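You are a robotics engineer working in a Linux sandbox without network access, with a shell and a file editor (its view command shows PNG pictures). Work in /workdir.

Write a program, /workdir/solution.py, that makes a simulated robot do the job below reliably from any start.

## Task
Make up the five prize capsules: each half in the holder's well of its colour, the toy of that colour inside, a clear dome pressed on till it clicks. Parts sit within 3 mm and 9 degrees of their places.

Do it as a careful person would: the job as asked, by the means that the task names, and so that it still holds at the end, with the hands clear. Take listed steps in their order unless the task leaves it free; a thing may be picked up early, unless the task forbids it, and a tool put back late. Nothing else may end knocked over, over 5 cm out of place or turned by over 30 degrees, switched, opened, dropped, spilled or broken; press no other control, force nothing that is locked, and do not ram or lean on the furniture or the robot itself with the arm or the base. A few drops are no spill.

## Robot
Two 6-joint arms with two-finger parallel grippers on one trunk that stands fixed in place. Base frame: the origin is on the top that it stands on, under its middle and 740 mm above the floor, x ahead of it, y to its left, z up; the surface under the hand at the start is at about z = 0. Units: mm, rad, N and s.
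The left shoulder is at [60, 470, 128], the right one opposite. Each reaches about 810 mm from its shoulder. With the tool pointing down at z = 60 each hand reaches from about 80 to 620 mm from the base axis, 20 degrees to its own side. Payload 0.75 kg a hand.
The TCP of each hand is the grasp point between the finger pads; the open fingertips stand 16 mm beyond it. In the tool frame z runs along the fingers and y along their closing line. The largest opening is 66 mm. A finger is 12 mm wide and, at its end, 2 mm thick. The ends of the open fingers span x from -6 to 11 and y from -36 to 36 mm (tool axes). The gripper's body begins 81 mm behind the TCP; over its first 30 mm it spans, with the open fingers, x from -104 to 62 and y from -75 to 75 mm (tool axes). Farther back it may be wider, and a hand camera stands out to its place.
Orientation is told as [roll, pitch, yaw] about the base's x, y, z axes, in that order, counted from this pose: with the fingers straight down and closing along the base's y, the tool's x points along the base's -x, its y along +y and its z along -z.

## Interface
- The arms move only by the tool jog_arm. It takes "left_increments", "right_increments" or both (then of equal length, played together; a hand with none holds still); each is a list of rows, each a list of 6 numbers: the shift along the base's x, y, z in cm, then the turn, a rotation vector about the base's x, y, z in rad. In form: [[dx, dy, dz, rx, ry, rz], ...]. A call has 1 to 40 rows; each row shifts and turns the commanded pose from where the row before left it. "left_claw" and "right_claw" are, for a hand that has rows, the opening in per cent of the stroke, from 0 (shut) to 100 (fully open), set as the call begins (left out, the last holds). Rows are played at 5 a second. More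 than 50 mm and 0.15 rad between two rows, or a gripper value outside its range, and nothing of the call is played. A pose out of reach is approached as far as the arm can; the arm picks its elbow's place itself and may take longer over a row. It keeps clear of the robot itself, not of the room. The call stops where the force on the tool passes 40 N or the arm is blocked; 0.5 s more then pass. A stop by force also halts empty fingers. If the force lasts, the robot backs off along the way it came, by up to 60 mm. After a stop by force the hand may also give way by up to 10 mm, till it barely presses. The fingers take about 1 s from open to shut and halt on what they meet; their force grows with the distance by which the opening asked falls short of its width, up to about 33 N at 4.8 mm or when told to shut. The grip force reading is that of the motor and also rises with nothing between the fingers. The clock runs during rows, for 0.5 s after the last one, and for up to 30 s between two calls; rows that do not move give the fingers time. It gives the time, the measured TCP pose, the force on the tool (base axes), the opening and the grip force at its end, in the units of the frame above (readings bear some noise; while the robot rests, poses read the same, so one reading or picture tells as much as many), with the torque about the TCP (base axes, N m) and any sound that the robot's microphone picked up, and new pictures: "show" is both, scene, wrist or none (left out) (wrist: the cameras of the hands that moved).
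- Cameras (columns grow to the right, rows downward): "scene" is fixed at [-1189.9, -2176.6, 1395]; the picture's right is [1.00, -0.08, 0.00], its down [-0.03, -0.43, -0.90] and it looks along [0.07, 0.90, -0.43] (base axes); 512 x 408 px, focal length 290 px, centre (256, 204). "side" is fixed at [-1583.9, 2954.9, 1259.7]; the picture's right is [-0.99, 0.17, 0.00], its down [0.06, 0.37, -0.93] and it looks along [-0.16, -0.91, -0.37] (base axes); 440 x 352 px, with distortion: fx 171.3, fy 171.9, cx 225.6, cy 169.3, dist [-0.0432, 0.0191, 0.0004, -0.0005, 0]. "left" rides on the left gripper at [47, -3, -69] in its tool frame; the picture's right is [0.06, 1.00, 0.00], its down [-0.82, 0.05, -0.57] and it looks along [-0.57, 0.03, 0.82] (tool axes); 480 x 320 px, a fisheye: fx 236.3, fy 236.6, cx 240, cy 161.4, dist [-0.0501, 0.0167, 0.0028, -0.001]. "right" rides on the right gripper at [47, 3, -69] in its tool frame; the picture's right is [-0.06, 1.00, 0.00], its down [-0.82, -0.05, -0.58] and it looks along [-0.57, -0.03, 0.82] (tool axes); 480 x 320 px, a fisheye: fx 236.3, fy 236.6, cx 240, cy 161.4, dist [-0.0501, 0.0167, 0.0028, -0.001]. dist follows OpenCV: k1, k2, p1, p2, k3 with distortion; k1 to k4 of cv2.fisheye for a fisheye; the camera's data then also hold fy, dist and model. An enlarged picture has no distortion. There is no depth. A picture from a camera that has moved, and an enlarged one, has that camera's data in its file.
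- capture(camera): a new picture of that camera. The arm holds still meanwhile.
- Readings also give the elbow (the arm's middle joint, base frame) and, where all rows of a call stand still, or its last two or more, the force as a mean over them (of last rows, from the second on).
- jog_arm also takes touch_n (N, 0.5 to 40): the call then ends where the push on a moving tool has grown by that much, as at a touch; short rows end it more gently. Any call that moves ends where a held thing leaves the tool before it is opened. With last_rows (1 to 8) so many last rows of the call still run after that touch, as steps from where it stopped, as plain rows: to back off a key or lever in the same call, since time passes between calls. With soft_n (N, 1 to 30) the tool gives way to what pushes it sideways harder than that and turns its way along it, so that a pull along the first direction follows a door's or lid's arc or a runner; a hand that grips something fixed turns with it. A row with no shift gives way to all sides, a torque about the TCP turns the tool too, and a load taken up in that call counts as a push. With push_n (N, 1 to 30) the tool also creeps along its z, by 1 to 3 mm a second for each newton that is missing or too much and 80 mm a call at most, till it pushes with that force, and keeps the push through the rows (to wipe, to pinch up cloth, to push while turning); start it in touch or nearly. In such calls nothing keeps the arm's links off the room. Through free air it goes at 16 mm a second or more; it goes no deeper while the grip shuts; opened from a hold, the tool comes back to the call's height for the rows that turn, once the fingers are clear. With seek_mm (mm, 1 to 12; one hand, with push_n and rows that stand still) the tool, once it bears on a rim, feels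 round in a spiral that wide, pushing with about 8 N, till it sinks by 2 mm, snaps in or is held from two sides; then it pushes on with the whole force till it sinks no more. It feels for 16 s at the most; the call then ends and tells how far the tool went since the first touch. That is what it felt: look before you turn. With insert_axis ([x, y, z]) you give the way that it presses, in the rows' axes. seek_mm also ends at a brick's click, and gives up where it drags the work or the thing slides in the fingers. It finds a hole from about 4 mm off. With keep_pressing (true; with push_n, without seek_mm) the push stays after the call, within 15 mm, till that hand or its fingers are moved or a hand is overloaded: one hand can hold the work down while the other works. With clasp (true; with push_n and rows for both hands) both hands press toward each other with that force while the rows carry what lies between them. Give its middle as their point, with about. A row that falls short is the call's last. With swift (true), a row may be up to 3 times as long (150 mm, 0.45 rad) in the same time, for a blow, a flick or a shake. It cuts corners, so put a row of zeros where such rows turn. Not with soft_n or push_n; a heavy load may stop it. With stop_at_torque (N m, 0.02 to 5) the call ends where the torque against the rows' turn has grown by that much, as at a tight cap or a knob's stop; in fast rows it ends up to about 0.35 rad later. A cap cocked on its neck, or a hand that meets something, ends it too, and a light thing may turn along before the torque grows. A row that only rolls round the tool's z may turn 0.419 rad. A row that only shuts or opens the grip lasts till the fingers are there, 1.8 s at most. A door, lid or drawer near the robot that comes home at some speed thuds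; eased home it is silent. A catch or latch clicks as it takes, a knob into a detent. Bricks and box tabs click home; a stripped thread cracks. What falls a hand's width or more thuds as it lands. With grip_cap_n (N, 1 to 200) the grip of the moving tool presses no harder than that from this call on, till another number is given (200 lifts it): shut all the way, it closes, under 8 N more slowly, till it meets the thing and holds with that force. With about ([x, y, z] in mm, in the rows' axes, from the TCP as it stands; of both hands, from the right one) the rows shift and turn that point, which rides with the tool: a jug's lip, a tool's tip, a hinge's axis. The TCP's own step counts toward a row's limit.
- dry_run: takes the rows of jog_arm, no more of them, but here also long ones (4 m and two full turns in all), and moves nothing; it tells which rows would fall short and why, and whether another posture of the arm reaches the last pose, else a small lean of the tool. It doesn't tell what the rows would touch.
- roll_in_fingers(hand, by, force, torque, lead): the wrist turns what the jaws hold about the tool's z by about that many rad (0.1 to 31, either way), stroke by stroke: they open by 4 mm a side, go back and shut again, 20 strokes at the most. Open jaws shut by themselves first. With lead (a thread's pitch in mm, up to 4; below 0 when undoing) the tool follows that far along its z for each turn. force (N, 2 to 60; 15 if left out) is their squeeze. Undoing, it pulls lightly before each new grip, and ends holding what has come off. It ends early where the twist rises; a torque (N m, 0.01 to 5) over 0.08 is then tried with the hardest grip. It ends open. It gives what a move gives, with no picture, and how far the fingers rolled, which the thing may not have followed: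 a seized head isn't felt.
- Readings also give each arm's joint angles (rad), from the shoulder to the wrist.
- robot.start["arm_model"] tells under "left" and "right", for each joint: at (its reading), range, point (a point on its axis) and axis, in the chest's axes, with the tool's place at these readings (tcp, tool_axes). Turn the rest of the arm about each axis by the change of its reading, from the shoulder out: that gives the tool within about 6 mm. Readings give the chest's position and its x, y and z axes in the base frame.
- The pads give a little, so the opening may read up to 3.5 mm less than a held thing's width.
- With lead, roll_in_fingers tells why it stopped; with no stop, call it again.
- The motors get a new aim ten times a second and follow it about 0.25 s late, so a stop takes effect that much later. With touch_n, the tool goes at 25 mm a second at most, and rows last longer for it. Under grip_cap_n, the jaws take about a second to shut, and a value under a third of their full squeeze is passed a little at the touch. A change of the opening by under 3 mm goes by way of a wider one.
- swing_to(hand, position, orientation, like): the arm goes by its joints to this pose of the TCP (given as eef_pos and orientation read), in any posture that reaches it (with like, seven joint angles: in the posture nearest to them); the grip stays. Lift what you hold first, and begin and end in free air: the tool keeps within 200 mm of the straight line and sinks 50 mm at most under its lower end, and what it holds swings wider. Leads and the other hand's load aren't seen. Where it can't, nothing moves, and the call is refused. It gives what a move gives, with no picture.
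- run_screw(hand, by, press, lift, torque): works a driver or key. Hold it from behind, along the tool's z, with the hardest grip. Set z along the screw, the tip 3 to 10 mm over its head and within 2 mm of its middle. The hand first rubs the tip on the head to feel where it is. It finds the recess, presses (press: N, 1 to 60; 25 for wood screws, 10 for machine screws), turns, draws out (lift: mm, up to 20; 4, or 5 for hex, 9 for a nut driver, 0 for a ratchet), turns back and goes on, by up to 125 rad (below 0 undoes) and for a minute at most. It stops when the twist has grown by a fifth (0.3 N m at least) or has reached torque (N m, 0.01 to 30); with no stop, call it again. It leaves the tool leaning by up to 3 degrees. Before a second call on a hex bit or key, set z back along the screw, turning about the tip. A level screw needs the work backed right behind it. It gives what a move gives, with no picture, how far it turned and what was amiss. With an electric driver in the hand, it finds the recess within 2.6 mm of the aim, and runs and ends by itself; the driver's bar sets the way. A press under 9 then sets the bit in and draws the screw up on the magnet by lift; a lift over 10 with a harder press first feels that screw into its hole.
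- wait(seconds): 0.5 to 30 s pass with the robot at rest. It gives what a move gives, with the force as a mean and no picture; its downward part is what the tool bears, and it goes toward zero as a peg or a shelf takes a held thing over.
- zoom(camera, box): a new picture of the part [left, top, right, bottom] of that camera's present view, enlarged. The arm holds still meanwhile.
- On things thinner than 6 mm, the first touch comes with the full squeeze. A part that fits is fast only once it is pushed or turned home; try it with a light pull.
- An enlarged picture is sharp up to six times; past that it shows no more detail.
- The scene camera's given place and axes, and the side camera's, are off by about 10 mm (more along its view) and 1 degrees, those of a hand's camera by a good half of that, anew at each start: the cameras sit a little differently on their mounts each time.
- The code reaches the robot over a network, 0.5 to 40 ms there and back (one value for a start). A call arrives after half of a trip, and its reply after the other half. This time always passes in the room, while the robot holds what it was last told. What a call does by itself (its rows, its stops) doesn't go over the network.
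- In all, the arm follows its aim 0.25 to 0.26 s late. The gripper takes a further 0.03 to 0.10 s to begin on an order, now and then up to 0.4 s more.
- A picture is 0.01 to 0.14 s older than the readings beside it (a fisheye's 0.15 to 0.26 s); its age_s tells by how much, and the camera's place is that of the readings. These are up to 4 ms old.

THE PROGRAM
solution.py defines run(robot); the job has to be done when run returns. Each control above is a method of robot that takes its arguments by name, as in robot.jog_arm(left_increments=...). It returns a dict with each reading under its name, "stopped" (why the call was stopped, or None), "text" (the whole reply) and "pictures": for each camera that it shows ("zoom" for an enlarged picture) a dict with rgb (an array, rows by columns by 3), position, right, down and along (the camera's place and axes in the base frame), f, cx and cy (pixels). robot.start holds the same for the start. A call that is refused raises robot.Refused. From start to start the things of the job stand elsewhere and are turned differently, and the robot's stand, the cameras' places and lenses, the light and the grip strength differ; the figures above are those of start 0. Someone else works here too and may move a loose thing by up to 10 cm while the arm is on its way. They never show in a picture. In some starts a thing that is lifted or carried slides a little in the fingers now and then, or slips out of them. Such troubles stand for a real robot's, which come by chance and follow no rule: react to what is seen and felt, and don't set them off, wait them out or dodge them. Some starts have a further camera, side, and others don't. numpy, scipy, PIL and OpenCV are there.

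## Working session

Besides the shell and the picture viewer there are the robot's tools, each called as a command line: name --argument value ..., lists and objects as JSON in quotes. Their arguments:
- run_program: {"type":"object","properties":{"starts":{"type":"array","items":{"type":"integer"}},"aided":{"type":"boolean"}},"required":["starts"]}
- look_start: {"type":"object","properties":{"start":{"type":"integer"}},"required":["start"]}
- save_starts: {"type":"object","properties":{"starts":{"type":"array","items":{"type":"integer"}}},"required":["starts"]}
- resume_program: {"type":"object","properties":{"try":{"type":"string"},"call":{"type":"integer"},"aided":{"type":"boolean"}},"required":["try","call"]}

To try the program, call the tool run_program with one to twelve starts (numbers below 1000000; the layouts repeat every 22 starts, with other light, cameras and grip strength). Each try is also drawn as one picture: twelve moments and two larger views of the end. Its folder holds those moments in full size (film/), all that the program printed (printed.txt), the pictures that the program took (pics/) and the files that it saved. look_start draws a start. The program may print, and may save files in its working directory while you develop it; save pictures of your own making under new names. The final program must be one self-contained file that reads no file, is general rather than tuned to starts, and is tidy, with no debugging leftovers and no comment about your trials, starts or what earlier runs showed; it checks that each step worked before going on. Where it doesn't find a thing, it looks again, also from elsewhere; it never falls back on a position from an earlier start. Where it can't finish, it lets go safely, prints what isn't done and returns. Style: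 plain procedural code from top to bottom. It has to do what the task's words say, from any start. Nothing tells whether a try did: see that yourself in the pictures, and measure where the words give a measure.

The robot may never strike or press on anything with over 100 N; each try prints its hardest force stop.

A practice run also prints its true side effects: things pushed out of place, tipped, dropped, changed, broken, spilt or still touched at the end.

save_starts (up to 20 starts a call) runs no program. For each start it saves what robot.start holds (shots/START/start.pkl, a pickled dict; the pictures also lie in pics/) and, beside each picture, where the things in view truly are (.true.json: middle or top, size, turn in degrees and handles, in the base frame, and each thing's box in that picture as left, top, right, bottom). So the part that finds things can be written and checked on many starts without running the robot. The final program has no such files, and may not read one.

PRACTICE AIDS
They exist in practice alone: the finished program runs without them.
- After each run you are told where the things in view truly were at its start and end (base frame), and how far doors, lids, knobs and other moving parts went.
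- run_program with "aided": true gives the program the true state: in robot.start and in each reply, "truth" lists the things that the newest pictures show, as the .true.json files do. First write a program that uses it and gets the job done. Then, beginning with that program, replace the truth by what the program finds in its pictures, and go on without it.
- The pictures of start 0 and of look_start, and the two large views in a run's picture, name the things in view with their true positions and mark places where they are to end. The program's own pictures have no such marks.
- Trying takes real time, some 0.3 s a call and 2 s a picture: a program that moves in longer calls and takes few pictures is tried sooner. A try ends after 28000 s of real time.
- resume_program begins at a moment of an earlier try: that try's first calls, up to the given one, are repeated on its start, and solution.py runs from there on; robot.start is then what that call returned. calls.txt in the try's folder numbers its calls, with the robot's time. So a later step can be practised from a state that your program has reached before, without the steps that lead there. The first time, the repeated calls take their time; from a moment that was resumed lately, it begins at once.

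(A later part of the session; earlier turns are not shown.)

```bash
cd /workdir; ls -R runs/003_start0 | head -70; cat runs/003_start0/printed.txt | cut -c1-400 | head -70; cat runs/003_start0/calls.txt | cut -c1-200
```

```text
runs/003_start0:
calls.txt
film
film.png
log.pkl
pics
printed.txt
solution.py
z_all.png
z_dome.png
z_dome2.png
z_half.png
z_half2.png
z_leaf.png
z_well.png

runs/003_start0/film:
00_0s.png
01_0s.png
02_6s.png
03_6s.png
04_6s.png
05_11s.png
06_11s.png
07_16s.png
08_16s.png
09_16s.png
10_19s.png
11_19s.png

runs/003_start0/pics:
000_left.json
000_left.png
000_right.json
000_right.png
000_scene.json
000_scene.png
000_side.json
000_side.png
001_left.json
001_left.png
002_right.json
002_right.png
003_zoom.json
003_zoom.png
004_right.json
004_right.png
006_zoom.json
006_zoom.png
007_right.json
007_right.png
008_zoom.json
008_zoom.png
010_right.json
010_right.png
012_zoom.json
012_zoom.png
013_right.json
013_right.png
014_zoom.json
014_zoom.png
016_right.json
016_right.png
018_zoom.json
018_zoom.png
019_zoom.json
019_zoom.png
020_right.json
020_right.png
021_right.json
/workdir/runs/003_start0 2
GO left [300. 300. 296.] (0, 0, 0) -> [300.7, 298.3, 296.4] [0.003, 0.005, 0.002] [2.9, -2.1, 2.6] None 1.8
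time: 1.8
left_eef_pos: [300.7, 298.3, 296.4]
left_orientation: [0.003, 0.005, 0.002]
left_wrist_force: [2.9, -2.1, 2.6]
left_mean force: [3.12, -2.71, 3.44]
left_moment: [0.1, 0.11, 0.02]
left_finger_gap: 66.0
left_grip_force: 0.1
left_joint angles: [0.62, -0.183, 0.0, 1.546, 0.0, 1.787, 0.621]
left_elbow: [62.9, 468.1, 433.9]
right_eef_pos: [345.9, -69.5, 216.1]
right_orientation: [-0.014, 0.012, 0.003]
right_wrist_force: [-3.0, -3.7, -3.9]
right_mean force: [-3.29, -4.74, -3.19]
right_moment: [0.11, -0.13, -0.02]
right_finger_gap: 66.0
right_grip_force: 0.1
right_joint angles: [0.951, 0.524, 0.0, 0.853, 0.002, 1.784, 0.946]
right_elbow: [177.0, -306.0, 358.0]
left joints allow a turn about the tool's z of: [3.665, -2.443]
chest position: [0.1, -0.0, 128.0]
chest axes: [[1.0, 0.0, 0.0], [0.0, 1.0, 0.0], [0.0, 0.0, 1.0]]
dict_keys(['stopped', 'text', 'time', 'left_eef_pos', 'left_orientation', 'left_wrist_force', 'left_mean force', 'left_moment', 'left_finger_gap', 'left_grip_force', 'left_joint angles', 'left_elbow', 'right_eef_pos', 'right_orientation', 'right_wrist_force', 'right_mean force', 'right_moment', 'right_finger_gap', 'right_grip_force', 'right_joint angles', 'right_elbow', "left joints allow a turn a
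GO right [346.   0. 215.] (0, -0.5, 0) -> [343.2, 0.1, 216.9] [0.002, -0.499, 0.009] [-2.7, -5.6, -1.3] None 3.7
z_leaf {'position': array([269.3,   1.8, 254.2]), 'right': array([0.0421, 0.9986, 0.032 ]), 'down': array([ 0.4425, -0.0474,  0.8955]), 'along': array([ 0.8958, -0.0236, -0.4439]), 'f': 288.9, 'cx': 217.0, 'cy': 242.6, 'age_s': 0.195, 'rgb': (480, 480, 3)} None 0.9338510036468506
1.22 times; it has an f, cx and cy of its own
GO right [442. -43. 100.] (0, 0, 0) -> [442.5, -44.9, 100.9] [0.002, -0.002, -0.005] [-6.7, -7.5, -2.1] None 5.8
z_half {'position': array([395.7, -42.1, 168.6]), 'right': array([0.0652, 0.9979, 0.0032]), 'down': array([ 0.8156, -0.0551,  0.5759]), 'along': array([ 0.5749, -0.035 , -0.8175]), 'f': 577.2, 'cx': 239.8, 'cy': 428.0, 'age_s': 0.208, 'rgb': (480, 480, 3)} None 1.1557672023773193
GO right [380. -43.  40.] (0, 0, 0) -> [376.7, -45.2, 26.5] [-0.019, 0.014, 0.002] [5.5, 7.5, -1.4] None 7.4
z_half2 {'position': array([330.9, -41.5,  95. ]), 'right': array([ 0.0568,  0.9982, -0.0183]), 'down': array([ 0.825 , -0.0366,  0.564 ]), 'along': array([ 0.5623, -0.0472, -0.8256]), 'f': 629.0, 'cx': 239.8, 'cy': 180.1, 'age_s': 0.198, 'rgb': (480, 480, 3)} None 0.7371041774749756
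GO right [380. -43. 100.] (0, 0, 0) -> [377.5, -44.6, 86.1] [-0.021, 0.016, 0.002] [1.2, 1.0, -2.3] None 8.7
GO right [ 495. -186.  100.] (0, 0, 0) -> [492.7, -189.0, 92.7] [-0.005, 0.016, -0.007] [-2.3, -0.4, -1.2] None 11.1
z_dome {'position': array([ 446.9, -186. ,  161.5]), 'right': array([ 0.066 ,  0.9978, -0.0041]), 'down': array([ 0.8257, -0.0523,  0.5617]), 'along': array([ 0.5601, -0.0404, -0.8273]), 'f': 577.2, 'cx': 239.8, 'cy': 428.0, 'age_s': 0.195, 'rgb': (480, 480, 3)} None 1.1684887409210205
GO right [ 430. -186.   40.] (0, 0, 0) -> [427.6, -189.6, 33.4] [-0.007, 0.017, 0.0] [5.0, 4.6, -1.0] None 12.6
z_dome2 {'position': array([ 382.2, -186.7,  102.3]), 'right': array([ 0.0592,  0.9982, -0.0073]), 'down': array([ 0.8268, -0.045 ,  0.5608]), 'along': array([ 0.5594, -0.0392, -0.8279]), 'f': 629.0, 'cx': 239.8, 'cy': 180.1, 'age_s': 0.208, 'rgb': (480, 480, 3)} None 0.9032175540924072
GO right [ 430. -186.  100.] (0, 0, 0) -> [428.0, -188.8, 89.7] [-0.009, 0.019, -0.002] [0.1, 0.0, -1.9] None 13.9
GO right [317. -15. 100.] (0, 0, 0) -> [313.9, -17.5, 102.6] [0.002, -0.002, 0.004] [-4.2, -6.3, -0.7] None 16.3
z_well {'position': array([266.8, -15.5, 170.5]), 'right': array([0.057 , 0.9984, 0.0041]), 'down': array([ 0.816, -0.049,  0.576]), 'along': array([ 0.5753, -0.0296, -0.8174]), 'f': 577.2, 'cx': 239.8, 'cy': 428.0, 'age_s': 0.195, 'rgb': (480, 480, 3)} None 0.896014928817749
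z_all {'position': array([266.8, -15.5, 170.5]), 'right': array([0.057 , 0.9984, 0.0041]), 'down': array([ 0.816, -0.049,  0.576]), 'along': array([ 0.5753, -0.0296, -0.8174]), 'f': 111.9, 'cx': 239.8, 'cy': 239.8, 'age_s': 0.181, 'rgb': (480, 480, 3)} None 0.7761502265930176
GO right [317. -15. 100.] (0, 0, 0) -> [314.6, -17.6, 102.6] [0.003, -0.002, 0.002] [-2.8, -3.7, 0.6] None 18.2
GO right [317. -15. 100.] (0, 0, 0) -> [314.6, -17.5, 102.6] [0.003, -0.002, 0.002] [-1.5, -3.2, -0.5] None 19.4
1 1.8 s jog_arm
2 3.7 s jog_arm
3 3.7 s zoom
4 5.8 s jog_arm
5 5.8 s zoom
6 7.4 s jog_arm
7 7.4 s zoom
8 8.7 s jog_arm
9 11.1 s jog_arm
10 11.1 s zoom
11 12.6 s jog_arm
12 12.6 s zoom
13 13.9 s jog_arm
14 16.3 s jog_arm
15 16.3 s zoom
16 16.3 s zoom
17 18.2 s jog_arm
18 19.4 s jog_arm
```

View /workdir/runs/003_start0/film.png

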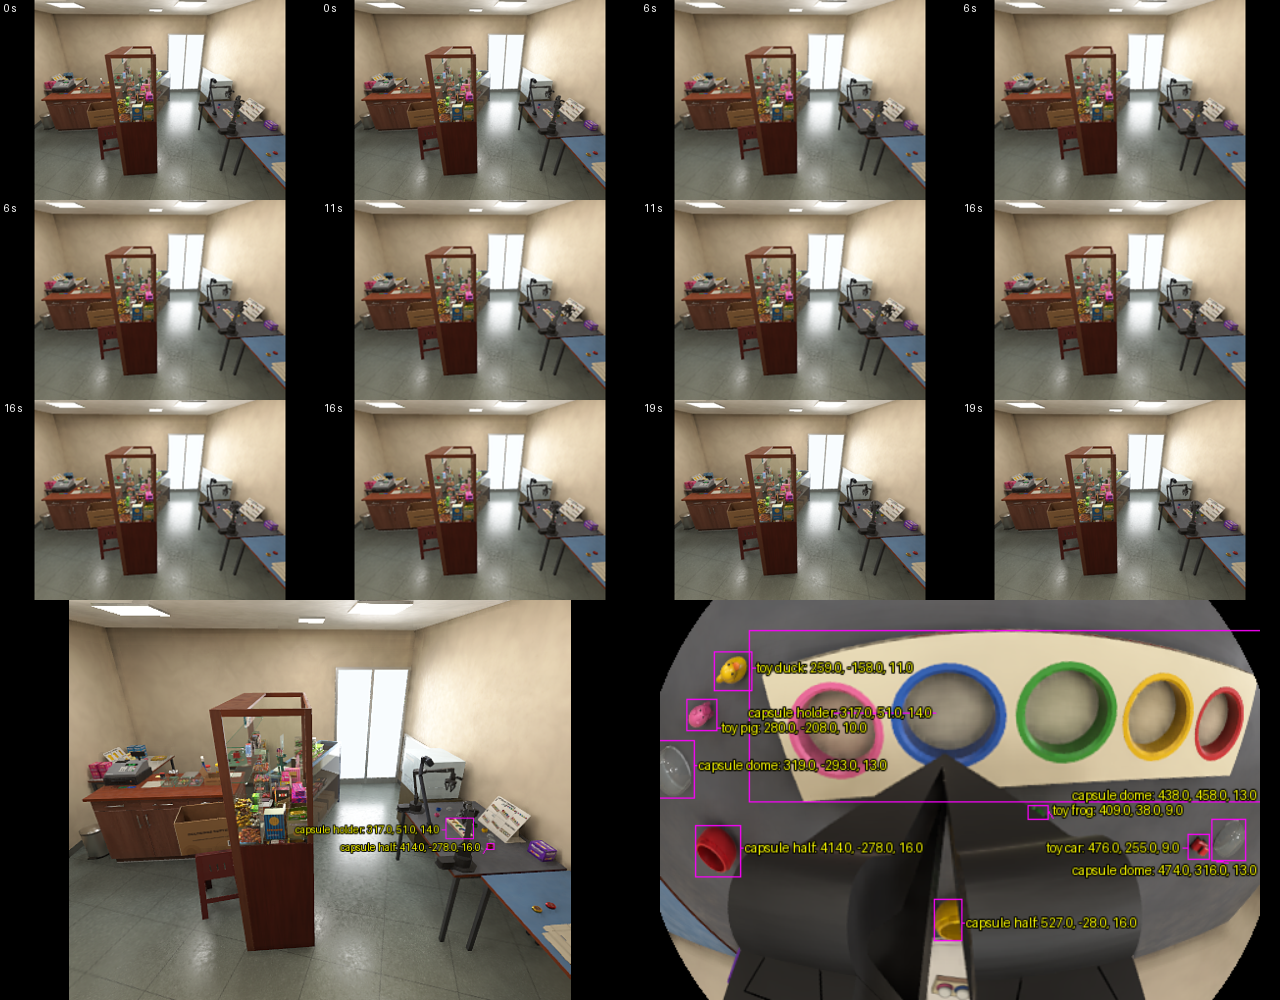

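```bash
cd /workdir/runs/003_start0; python3 -c "
import cv2,numpy as np
ims=[cv2.imread(f'z_{n}.png') for n in 'leaf half half2 dome dome2 well all'.split()]
ims.append(ims[0]*0)
cv2.imwrite('/workdir/v/a.png',np.vstack([np.hstack(ims[:4]),np.hstack(ims[4:])]))
import glob
f=sorted(glob.glob('pics/0*_right.png'));print(f)
ims=[cv2.imread(x) for x in f]
while len(ims)%4: ims.append(ims[0]*0)
cv2.imwrite('/workdir/v/b.png',np.vstack([np.hstack(ims[i:i+4]) for i in range(0,len(ims),4)]))
import pickle
L=pickle.load(open('log.pkl','rb'))
print(L[3].keys());print(L[3]['truth'][:3]);print(L[4].keys(),L[4]['text'])
"
```

```text
['pics/000_right.png', 'pics/002_right.png', 'pics/004_right.png', 'pics/007_right.png', 'pics/010_right.png', 'pics/013_right.png', 'pics/016_right.png', 'pics/020_right.png', 'pics/021_right.png']
dict_keys(['stopped', 'text', 'time', 'left_eef_pos', 'left_orientation', 'left_wrist_force', 'left_mean force', 'left_moment', 'left_finger_gap', 'left_grip_force', 'left_joint angles', 'left_elbow', 'right_eef_pos', 'right_orientation', 'right_wrist_force', 'right_mean force', 'right_moment', 'right_finger_gap', 'right_grip_force', 'right_joint angles', 'right_elbow', "right joints allow a turn about the tool's z of", 'chest position', 'chest axes', 'truth', 'pictures'])
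[{'name': 'capsule holder', 'centre': [317.0, 51.0, 14.0], 'size': [340.0, 90.0, 27.0], 'yaw': -91.0, 'tilt': 0, 'foot_top_z': [0.0, 27.0]}, {'name': 'capsule half', 'centre': [414.0, -278.0, 16.0], 'size': [49.0, 49.0, 32.0], 'yaw': -11.0, 'tilt': 0, 'foot_top_z': [0.0, 32.0]}, {'name': 'toy car', 'centre': [476.0, 255.0, 9.0], 'size': [29.0, 16.0, 18.0], 'yaw': -117.0, 'tilt': 0, 'foot_top_z': [0.0, 18.0]}]
dict_keys(['stopped', 'text', '2.44 times; it has an f, cx and cy of its own', 'truth', 'pictures']) 2.44 times; it has an f, cx and cy of its own
```

View /workdir/v/a.png

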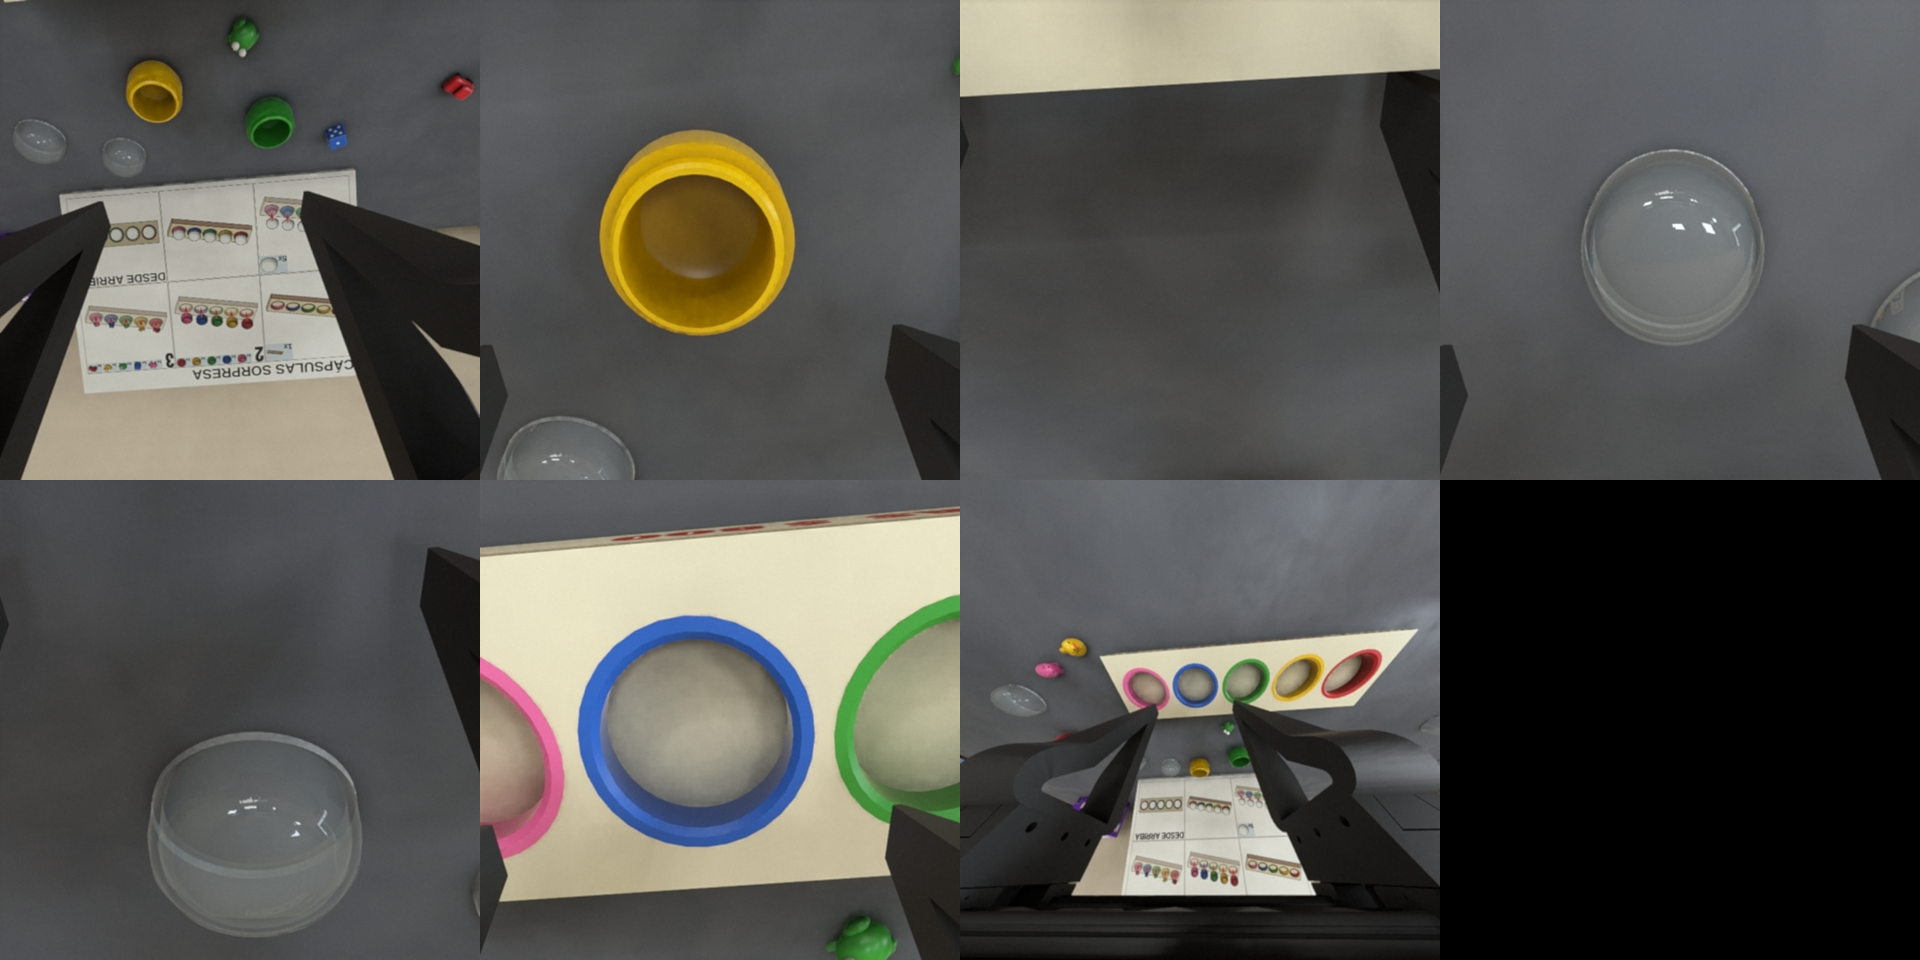

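View /workdir/v/b.png

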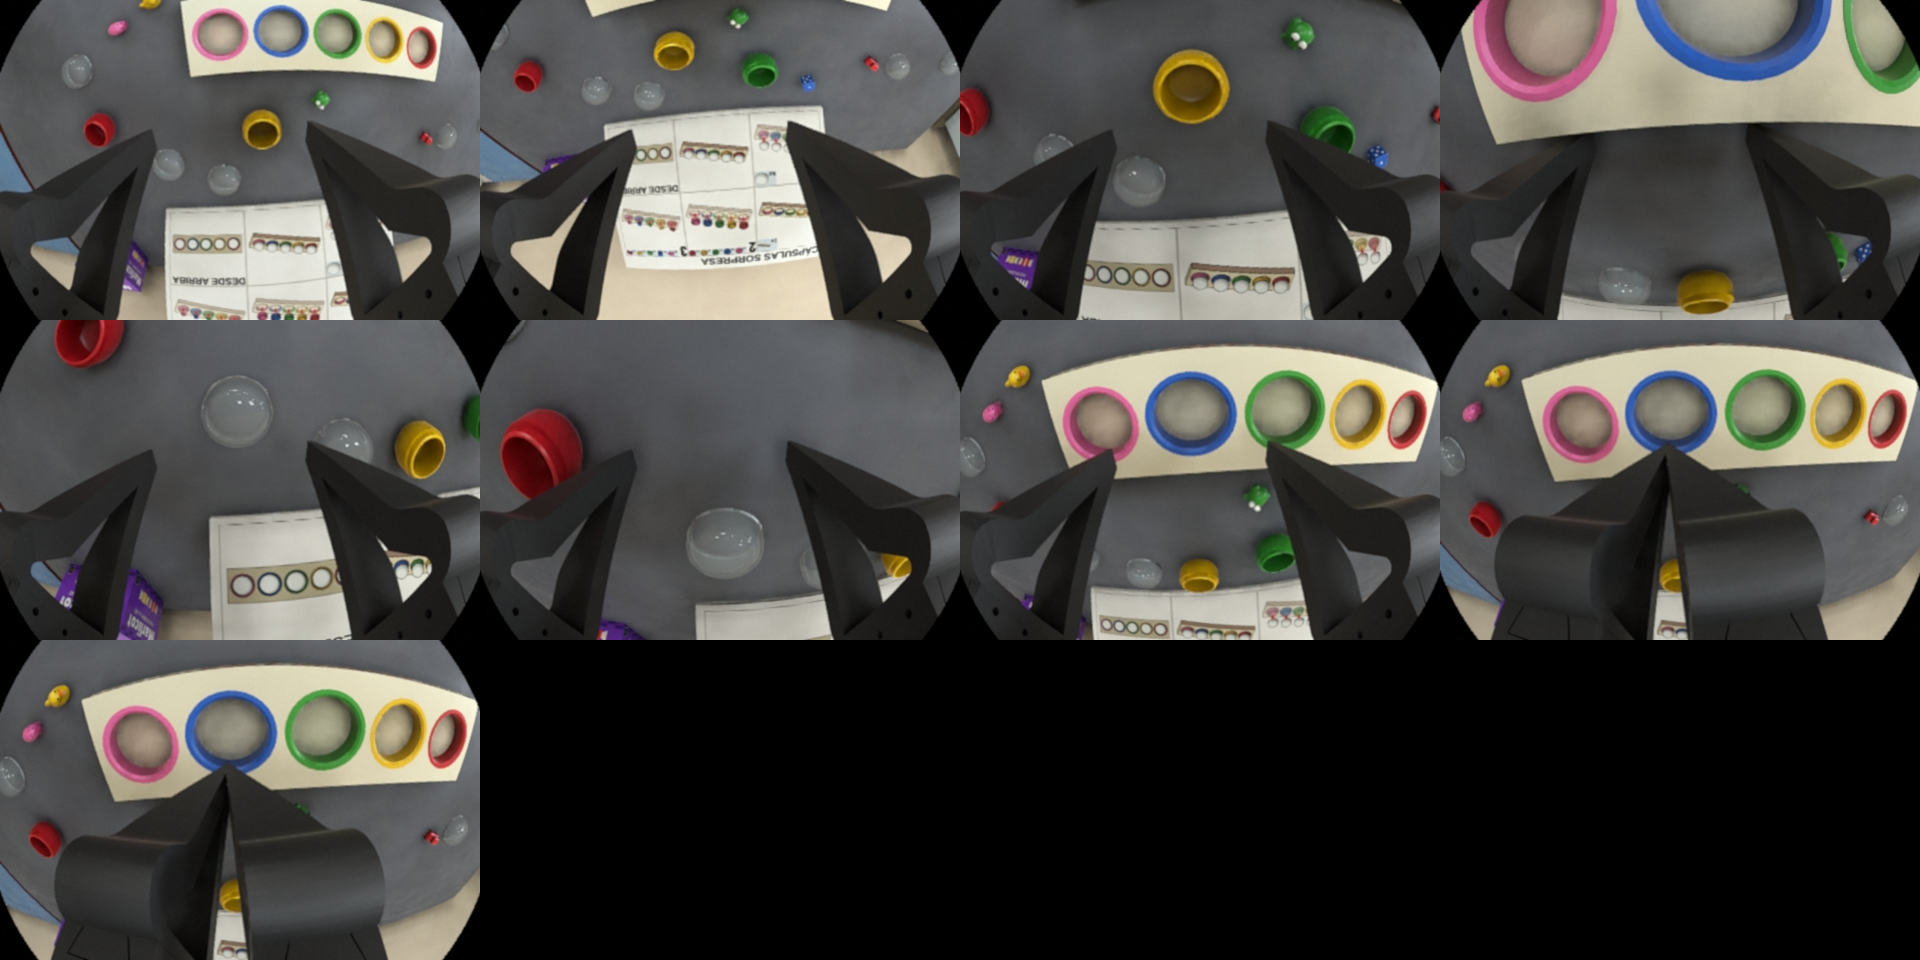

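```bash
cd /workdir; mkdir -p dev; cat > dev/head.py <<'E'
import numpy as np, pickle, cv2, os, time
from scipy.spatial.transform import Rotation as Rot
R0=np.diag([-1.,1,-1])
class X:
    def __init__(s,robot):
        s.r=robot; s.log=[]; s.last=robot.start
        s.cmd={h:[np.array(s.last[h+'_eef_pos']),Rot.from_euler('xyz',s.last[h+'_orientation'])] for h in('left','right')}
    def go(s,h,p,e=(0,0,0),claw=None,still=2,step=30,tag=None,**k):
        p=np.array(p,float);R=Rot.from_euler('xyz',e)
        d=p-s.cmd[h][0];r=(R*s.cmd[h][1].inv()).as_rotvec()
        n=int(max(1,np.ceil(np.linalg.norm(d)/step),np.ceil(np.linalg.norm(r)/.12)))
        a={h+'_increments':[list(d/n/10)+list(r/n)]*n+[[0]*6]*still}
        if claw is not None:a[h+'_claw']=claw
        o=s.r.jog_arm(**a,**k); s.cmd[h]=[p,R]
        print('GO',h,p,e,'->',o[h+'_eef_pos'],o[h+'_orientation'],o[h+'_wrist_force'],o[h+'_finger_gap'],o['stopped'],o['time'])
        s.last=o; o['cmd']=(h,p,e); o['tag']=tag
        s.log.append(o);return o
    def zoom(s,h,box,name):
        o=s.r.zoom(camera=h,box=[float(b) for b in box]);o['name']=name;o['state']={k:v for k,v in s.last.items() if k!='pictures'};o['hand']=h;s.log.append(o)
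        cv2.imwrite(name+'.png',o['pictures']['zoom']['rgb'][...,::-1])
        return o
    def zoom_at(s,h,P,half,name):
        c=s.r.capture(camera=h)['pictures'][h]
        u=proj(c,np.array([P],float))[0]
        return s.zoom(h,[max(0,u[0]-half),max(0,u[1]-half),min(480,u[0]+half),min(320,u[1]+half)],name)
    def save(s): pickle.dump(s.log,open('log.pkl','wb'))
def proj(c,P):
    q=(P-c['position'])@np.array([c['right'],c['down'],c['along']]).T
    if 'dist' not in c: return q[:,:2]/q[:,2:]*c['f']+[c['cx'],c['cy']]
    r=np.hypot(q[:,0],q[:,1])+1e-9;t=np.arctan2(r,q[:,2]);k=c['dist']
    td=t*(1+k[0]*t**2+k[1]*t**4+k[2]*t**6+k[3]*t**8)
    return q[:,:2]*(td/r)[:,None]*[c['f'],c['fy']]+[c['cx'],c['cy']]
E
cat > dev/e2.py <<'E'
def run(robot):
    x=X(robot);h='right'
    x.go('left',[300,400,296])
    x.go(h,[450,-40,200],(0,-0.6,0),show='wrist')
    x.zoom(h,[150,60,310,220],'l0')
    x.go(h,[480,60,200],(0,-0.6,0),show='wrist')
    x.zoom(h,[150,60,310,220],'l1')
    x.go(h,[500,-100,200],(0,-0.6,0),show='wrist')
    x.zoom(h,[150,30,310,190],'l2')
    x.go(h,[317,-15,100],show='wrist')
    x.zoom(h,[110,90,190,170],'f0');x.zoom(h,[270,90,350,170],'f1')
    x.go(h,[317,-15,100],claw=0,still=8,show='wrist')
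    x.zoom(h,[190,90,270,170],'f2')
    x.go(h,[317,-15,100],claw=100,still=8)
    x.go(h,[340,-230,150],(0,-0.7,0))
    x.go(h,[340,-278,100],(0,-0.7,0),show='wrist')
    x.zoom_at(h,[414,-278,16],45,'h0')
    x.go(h,[350,-278,75],(0,-0.9,0),show='wrist')
    x.zoom_at(h,[414,-278,16],50,'h1')
    x.go(h,[430,-186,100],(0,-0.7,0),show='wrist')
    x.go(h,[430,-186,75],(0,-0.9,0),show='wrist')
    x.zoom_at(h,[495,-186,13],50,'d1')
    x.go(h,[430,-186,170],(0,-0.7,0))
    x.go(h,[230,-15,170],(0,-0.7,0))
    x.go(h,[230,-15,90],(0,-0.7,0),show='wrist')
    x.zoom_at(h,[317,-15,20],60,'w1')
    x.zoom(h,[0,0,480,320],'w2')
    x.go(h,[230,-15,170],(0,-0.7,0))
    x.go(h,[200,-15,250],(0,0,0))
    x.go('left',[330,180,150],(0,0,0))
    x.go(h,[220,-110,200],(0,-0.7,1.2),show='wrist')
    x.go('left',[330,100,150],(0,0,-1.0),claw=30,still=6)
    x.zoom_at(h,[330,100,170],50,'g1')
    x.go('left',[330,100,150],(0,0,0.57),claw=30,still=6)
    x.zoom_at(h,[330,100,170],50,'g2')
    x.save()
E
cat dev/head.py dev/e2.py > solution.py
```

```text
(no output)
```

run_program --starts '[22]' --aided true

```text
start 22: the program ran to its end; ended at 50 s after 40 calls; force stops 0; side effects: none; picture: runs/004_start22/film.png
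truly, at the start (base frame, mm): capsule holder middle [317.0, 51.0, 14.0], turned -91.0 degrees; capsule half middle [414.0, -278.0, 16.0], turned -11.0 degrees; toy car middle [476.0, 255.0, 9.0], turned -117.0 degrees; capsule half middle [442.0, -43.0, 16.0], turned 50.0 degrees; toy duck middle [259.0, -158.0, 11.0], turned 98.0 degrees; capsule half middle [490.0, 66.0, 16.0], turned -153.0 degrees; toy frog middle [409.0, 38.0, 9.0], turned -46.0 degrees; capsule half middle [300.0, 426.0, 16.0], turned -7.0 degrees; toy die middle [527.0, 149.0, 10.0], turned 111.0 degrees; capsule half middle [225.0, 303.0, 16.0], turned -10.0 degrees; toy pig middle [280.0, -208.0, 10.0], turned 96.0 degrees; capsule dome middle [319.0, -293.0, 13.0], turned 67.0 degrees; capsule dome middle [531.0, -104.0, 13.0], turned 146.0 degrees; capsule dome middle [495.0, -186.0, 13.0], turned -22.0 degrees; capsule dome middle [438.0, 458.0, 13.0], turned -170.0 degrees; capsule dome middle [474.0, 316.0, 13.0], turned -80.0 degrees
truly, at the end (base frame, mm): capsule holder middle [317.0, 51.0, 14.0], turned -91.0 degrees; capsule half middle [414.0, -278.0, 16.0], turned -11.0 degrees; toy car middle [476.0, 255.0, 9.0], turned -117.0 degrees; capsule half middle [442.0, -43.0, 16.0], turned 50.0 degrees; toy duck middle [259.0, -158.0, 11.0], turned 98.0 degrees; capsule half middle [490.0, 66.0, 16.0], turned -153.0 degrees; toy frog middle [409.0, 38.0, 9.0], turned -46.0 degrees; capsule half middle [300.0, 426.0, 16.0], turned -7.0 degrees; toy die middle [527.0, 149.0, 10.0], turned 111.0 degrees; capsule half middle [225.0, 303.0, 16.0], turned -10.0 degrees; toy pig middle [280.0, -208.0, 10.0], turned 96.0 degrees; capsule dome middle [319.0, -293.0, 13.0], turned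 67.0 degrees; capsule dome middle [531.0, -104.0, 13.0], turned 146.0 degrees; capsule dome middle [495.0, -186.0, 13.0], turned -22.0 degrees; capsule dome middle [438.0, 458.0, 13.0], turned -170.0 degrees; capsule dome middle [474.0, 316.0, 13.0], turned -80.0 degrees
[300. 400. 296.] (0, 0, 0) -> [300.5, 399.8, 295.8] [-0.004, 0.007, 0.001] [3.6, -1.2, 3.2] 65.9 None 2.1
GO right [450. -40. 200.] (0, -0.6, 0) -> [448.3, -42.8, 199.0] [-0.007, -0.592, 0.012] [-2.9, -4.8, -0.7] 65.9 None 4.3
GO right [480.  60. 200.] (0, -0.6, 0) -> [464.4, 6.4, 199.3] [0.0, -0.6, 0.011] [-0.7, -3.3, -0.3] 65.9 None 5.5
GO right [ 500. -100.  200.] (0, -0.6, 0) -> [484.5, -153.4, 190.2] [-0.014, -0.583, 0.012] [4.8, 5.6, 1.6] 65.9 None 7.9
GO right [317. -15. 100.] (0, 0, 0) -> [301.1, -69.1, 104.7] [0.014, -0.016, 0.005] [-0.2, -0.6, 0.4] 65.9 None 10.4
GO right [317. -15. 100.] (0, 0, 0) -> [300.0, -70.2, 103.1] [0.003, -0.009, -0.002] [-1.0, -2.4, -1.3] 0.0 None 13.6
GO right [317. -15. 100.] (0, 0, 0) -> [299.0, -69.8, 102.5] [0.007, -0.003, -0.002] [0.3, 0.2, 0.7] 65.9 None 16.8
GO right [ 340. -230.  150.] (0, -0.7, 0) -> [322.8, -284.6, 151.7] [-0.004, -0.697, 0.016] [2.4, 2.9, 0.9] 65.9 None 19.3
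GO right [ 340. -278.  100.] (0, -0.7, 0) -> [322.6, -332.8, 103.4] [0.0, -0.7, 0.012] [3.0, 3.1, 0.1] 65.9 None 20.9
GO right [ 350. -278.   75.] (0, -0.9, 0) -> [332.8, -332.5, 81.8] [0.019, -0.904, 0.0] [1.1, -0.2, 1.3] 65.9 None 22.2
GO right [ 430. -186.  100.] (0, -0.7, 0) -> [409.7, -242.0, 101.7] [0.004, -0.701, 0.014] [-3.3, -3.6, -0.1] 65.9 None 24.2
GO right [ 430. -186.   75.] (0, -0.9, 0) -> [412.8, -240.8, 80.2] [0.019, -0.904, -0.007] [0.6, 0.0, 2.0] 65.9 None 25.5
GO right [ 430. -186.  170.] (0, -0.7, 0) -> [410.9, -241.3, 165.3] [-0.012, -0.688, 0.018] [0.5, -0.1, -3.5] 65.9 None 27.3
GO right [230. -15. 170.] (0, -0.7, 0) -> [213.4, -72.1, 172.1] [-0.007, -0.709, 0.017] [-0.3, -4.4, -0.6] 65.9 None 30.1
GO right [230. -15.  90.] (0, -0.7, 0) -> [213.6, -69.9, 94.8] [0.002, -0.707, 0.005] [-0.5, 0.3, 2.0] 65.9 None 31.6
GO right [230. -15. 170.] (0, -0.7, 0) -> [213.6, -70.2, 162.6] [-0.033, -0.707, 0.03] [1.0, 0.9, -2.9] 65.9 None 33.2
GO right [200. -15. 250.] (0, 0, 0) -> [182.6, -69.6, 251.6] [0.002, -0.009, 0.003] [-1.5, -5.1, -3.7] 65.9 None 35.3
GO left [330. 180. 150.] (0, 0, 0) -> [324.8, 183.5, 148.4] [0.003, 0.005, -0.002] [-3.5, 4.5, -1.3] 65.9 None 38.0
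GO right [ 220. -110.  200.] (0, -0.7, 1.2) -> [203.3, -164.2, 200.7] [0.023, -0.693, 1.199] [1.9, 3.0, 1.0] 65.9 None 41.4
GO left [330. 100. 150.] (0, 0, -1.0) -> [327.5, 103.9, 147.3] [-0.01, 0.011, -0.995] [-2.5, 4.1, -0.8] 20.0 None 44.9
GO left [330. 100. 150.] (0, 0, 0.57) -> [328.4, 102.5, 147.2] [0.005, -0.01, 0.571] [1.3, -1.2, 0.9] 20.0 None 49.5
```

```bash
cd /workdir; cat > dev/mont.py <<'E'
import sys,cv2,numpy as np
def mont(files,out,cols=4,scale=1.0,label=True):
    ims=[cv2.imread(f) if isinstance(f,str) else f for f in files]
    H=max(i.shape[0] for i in ims);W=max(i.shape[1] for i in ims)
    o=[]
    for f,i in zip(files,ims):
        b=np.zeros((H,W,3),np.uint8);b[:i.shape[0],:i.shape[1]]=i
        if scale!=1:b=cv2.resize(b,None,fx=scale,fy=scale,interpolation=cv2.INTER_CUBIC if scale>1 else cv2.INTER_AREA)
        if label and isinstance(f,str): cv2.putText(b,f.split('/')[-1][:-4],(3,15),0,.5,(0,255,255),1)
        o.append(b)
    while len(o)%cols:o.append(o[0]*0)
    cv2.imwrite(out,np.vstack([np.hstack(o[i:i+cols]) for i in range(0,len(o),cols)]))
if __name__=='__main__':
    mont(sys.argv[4:],sys.argv[1],int(sys.argv[2]),float(sys.argv[3]))
E
cd runs/004_start22; python3 ../../dev/mont.py /workdir/v/a.png 4 1 {l0,l1,l2,f0,f1,f2,h0,h1,d1,w1,g1,g2}.png; python3 -c "
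import pickle
L=pickle.load(open('log.pkl','rb'));print(L[3]['text'])"
```

```text
time: 5.5
left_eef_pos: [300.3, 399.9, 295.5]
left_orientation: [-0.004, 0.007, 0.001]
left_wrist_force: [2.9, -1.1, 2.3]
left_moment: [0.06, 0.08, 0.04]
left_finger_gap: 65.9
left_grip_force: 0.0
left_joint angles: [0.279, -0.332, 0.0, 1.688, 0.007, 1.792, 0.281]
left_elbow: [20.0, 481.1, 430.8]
right_eef_pos: [464.4, 6.4, 199.3]
right_orientation: [0.0, -0.6, 0.011]
right_wrist_force: [-0.7, -3.3, -0.3]
right_moment: [0.08, -0.09, 0.03]
right_finger_gap: 65.9
right_grip_force: 0.0
right_joint angles: [1.021, 0.948, 0.0, 0.251, -0.499, 1.592, 0.909]
right_elbow: [205.1, -232.9, 255.0]
right hand out of reach, approached as far as the arm can: row 2 (row 2: the arm is stretched; short by 4.0 mm and 0.0 rad)
right joints allow a turn about the tool's z of: [2.094, -3.84]
chest position: [-0.2, -0.1, 128.0]
chest axes: [[1.0, 0.0, 0.0], [0.0, 1.0, 0.0], [0.0, 0.0, 1.0]]
```

View /workdir/v/a.png

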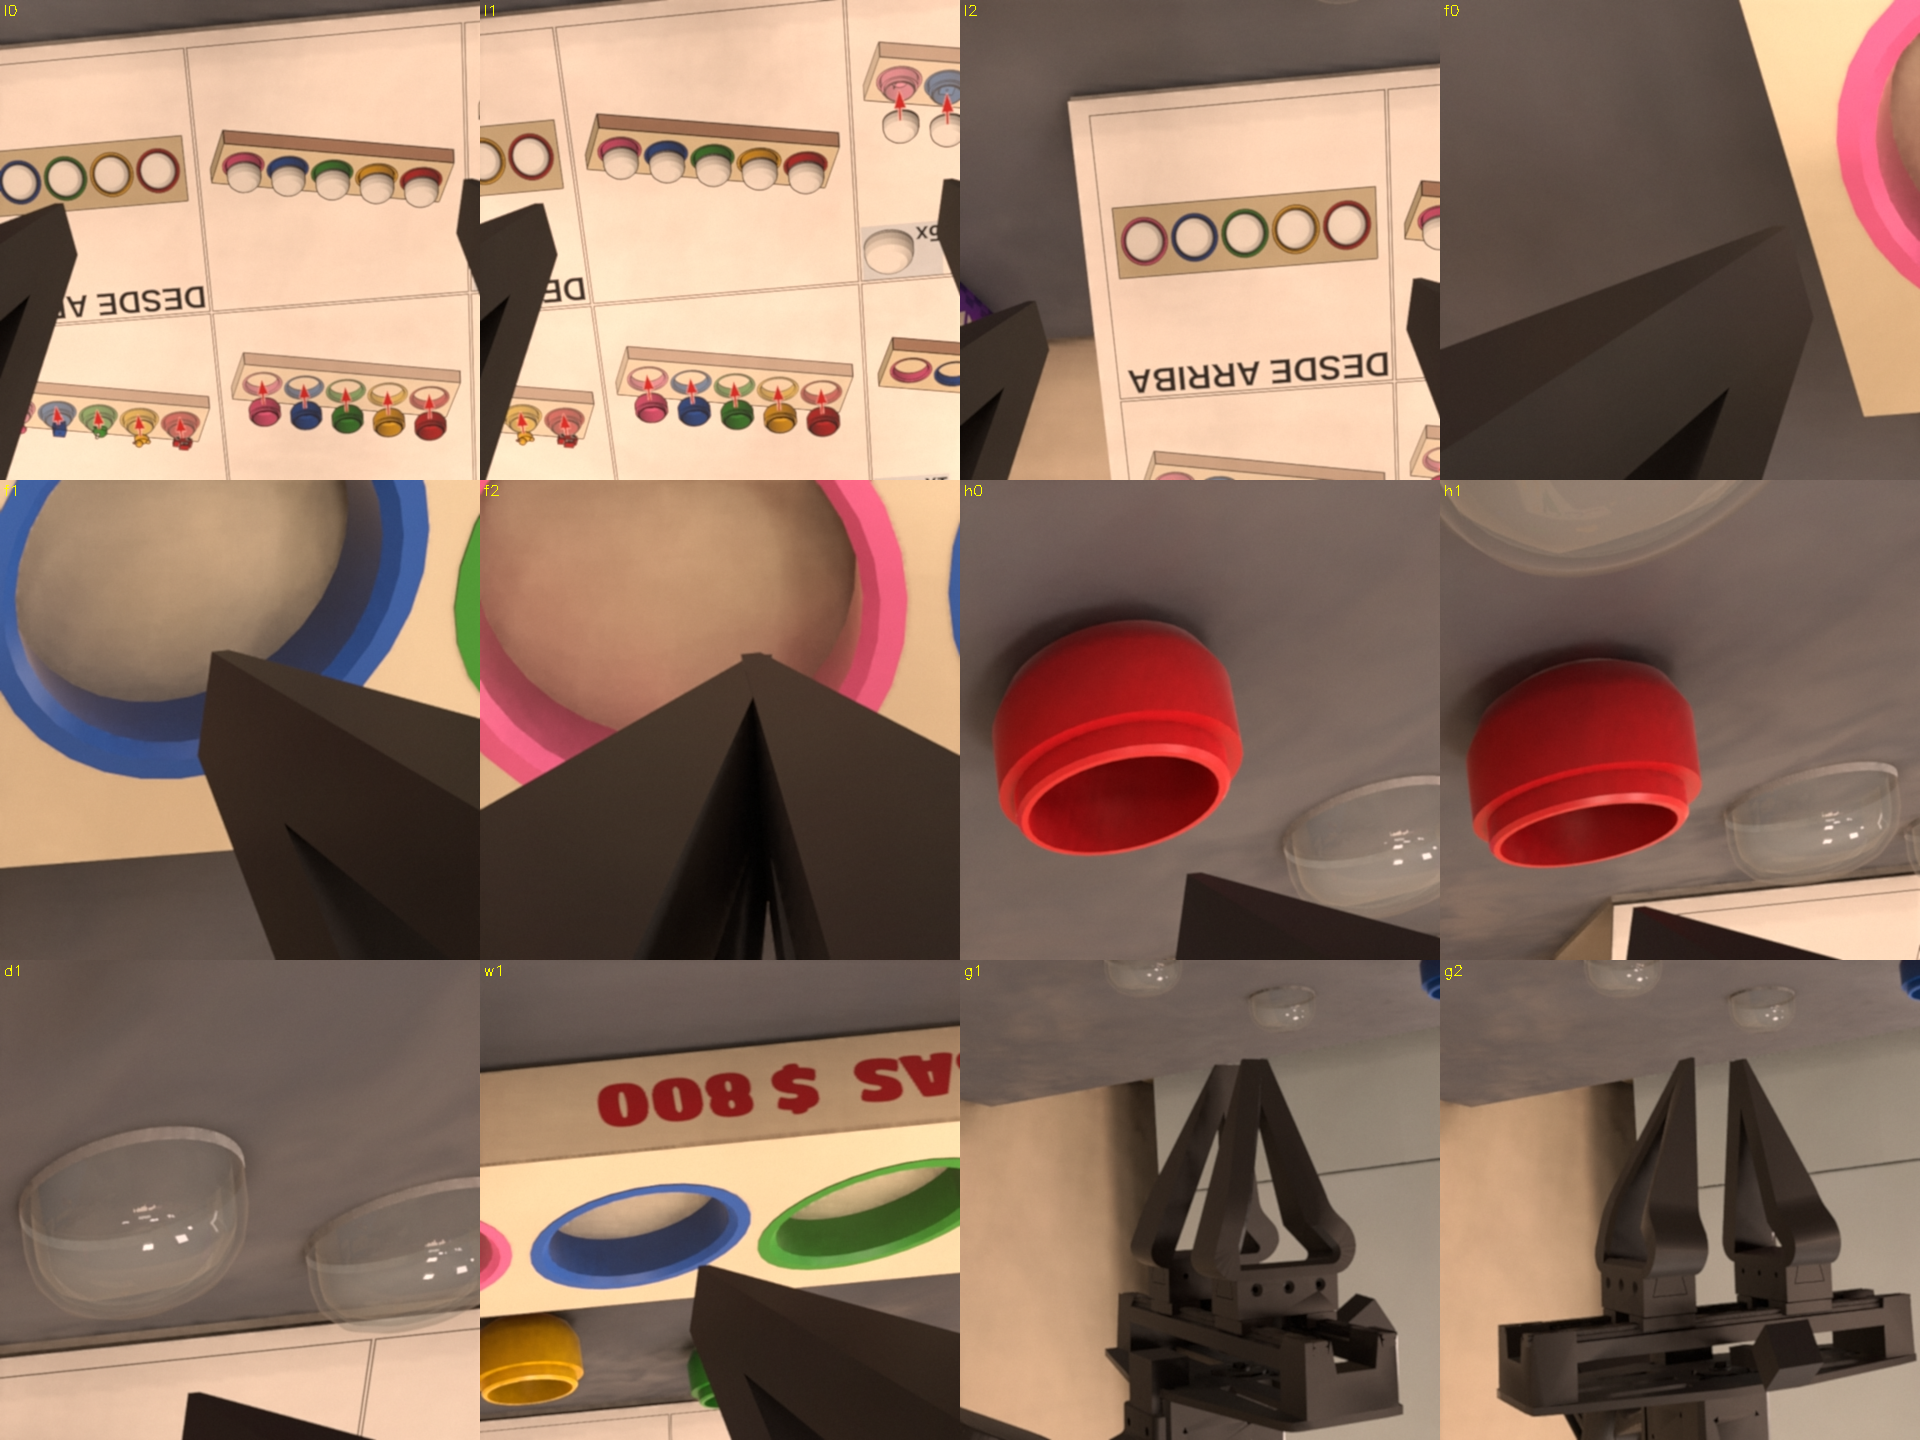

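```bash
cd /workdir; cat > dev/e3.py <<'E'
def eul(yaw,lean):
    return (Rot.from_euler('z',yaw)*Rot.from_euler('y',-lean)).as_euler('xyz')
def run(robot):
    x=X(robot)
    rng=np.random.default_rng(1)
    H=[t for t in robot.start['truth'] if t['name']=='capsule holder'][0]
    c=np.array(H['centre']);a=np.radians(H['yaw']);u=np.array([np.cos(a),np.sin(a),0])
    x.log.append(robot.start)
    x.go('left',[250,400,250]);x.go('right',[250,-400,250])
    for h,sy in(('right',-1),('left',1)):
        S=np.array([60,470*sy,128.])
        x.go(h,[c[0]-20,c[1]+sy*130,200])
        n=0
        while n<26:
            p=c+u*rng.uniform(-200,200)+np.array([rng.uniform(-90,30),0,0]);p[2]=rng.choice([70,80,100,140,200])
            az=np.arctan2(p[1]-S[1],p[0]-S[0])
            lean=rng.choice([0,0,0.2,0.4]);yaw=az*rng.uniform(0.5,1.1) if lean>0 else az*rng.uniform(-0.2,1.5)
            e=eul(yaw,lean);R=Rot.from_euler('xyz',e).as_matrix()@R0
            if np.linalg.norm(p-200*R[:,2]-S)>590: continue
            n+=1
            x.go(h,p,e,still=3,tag='view')
            x.zoom(h,[60,0,420,320],f'{h}{n}')
        # small moves
        p=np.array([c[0],c[1]+sy*70,110.]);e=eul(-sy*1.2,0)
        x.go(h,p,e,still=3)
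        for ax,steps in((2,[-5]*6+[5]*6+[-10]*3),(0,[1.5]*6+[-1.5]*6),(1,[1.5]*6+[-1.5]*6)):
            for i,d in enumerate(steps):
                p[ax]+=d;x.go(h,p,e,still=1,tag='small',show='wrist')
        for i in range(4):
            o=robot.wait(seconds=2.0);print('wait',o[h+'_eef_pos'],o[h+'_orientation'])
        x.go(h,[p[0],p[1],200])
        x.go(h,[250,400*sy,250])
    x.save()
E
cat dev/head.py dev/e3.py > solution.py
```

```text
(no output)
```

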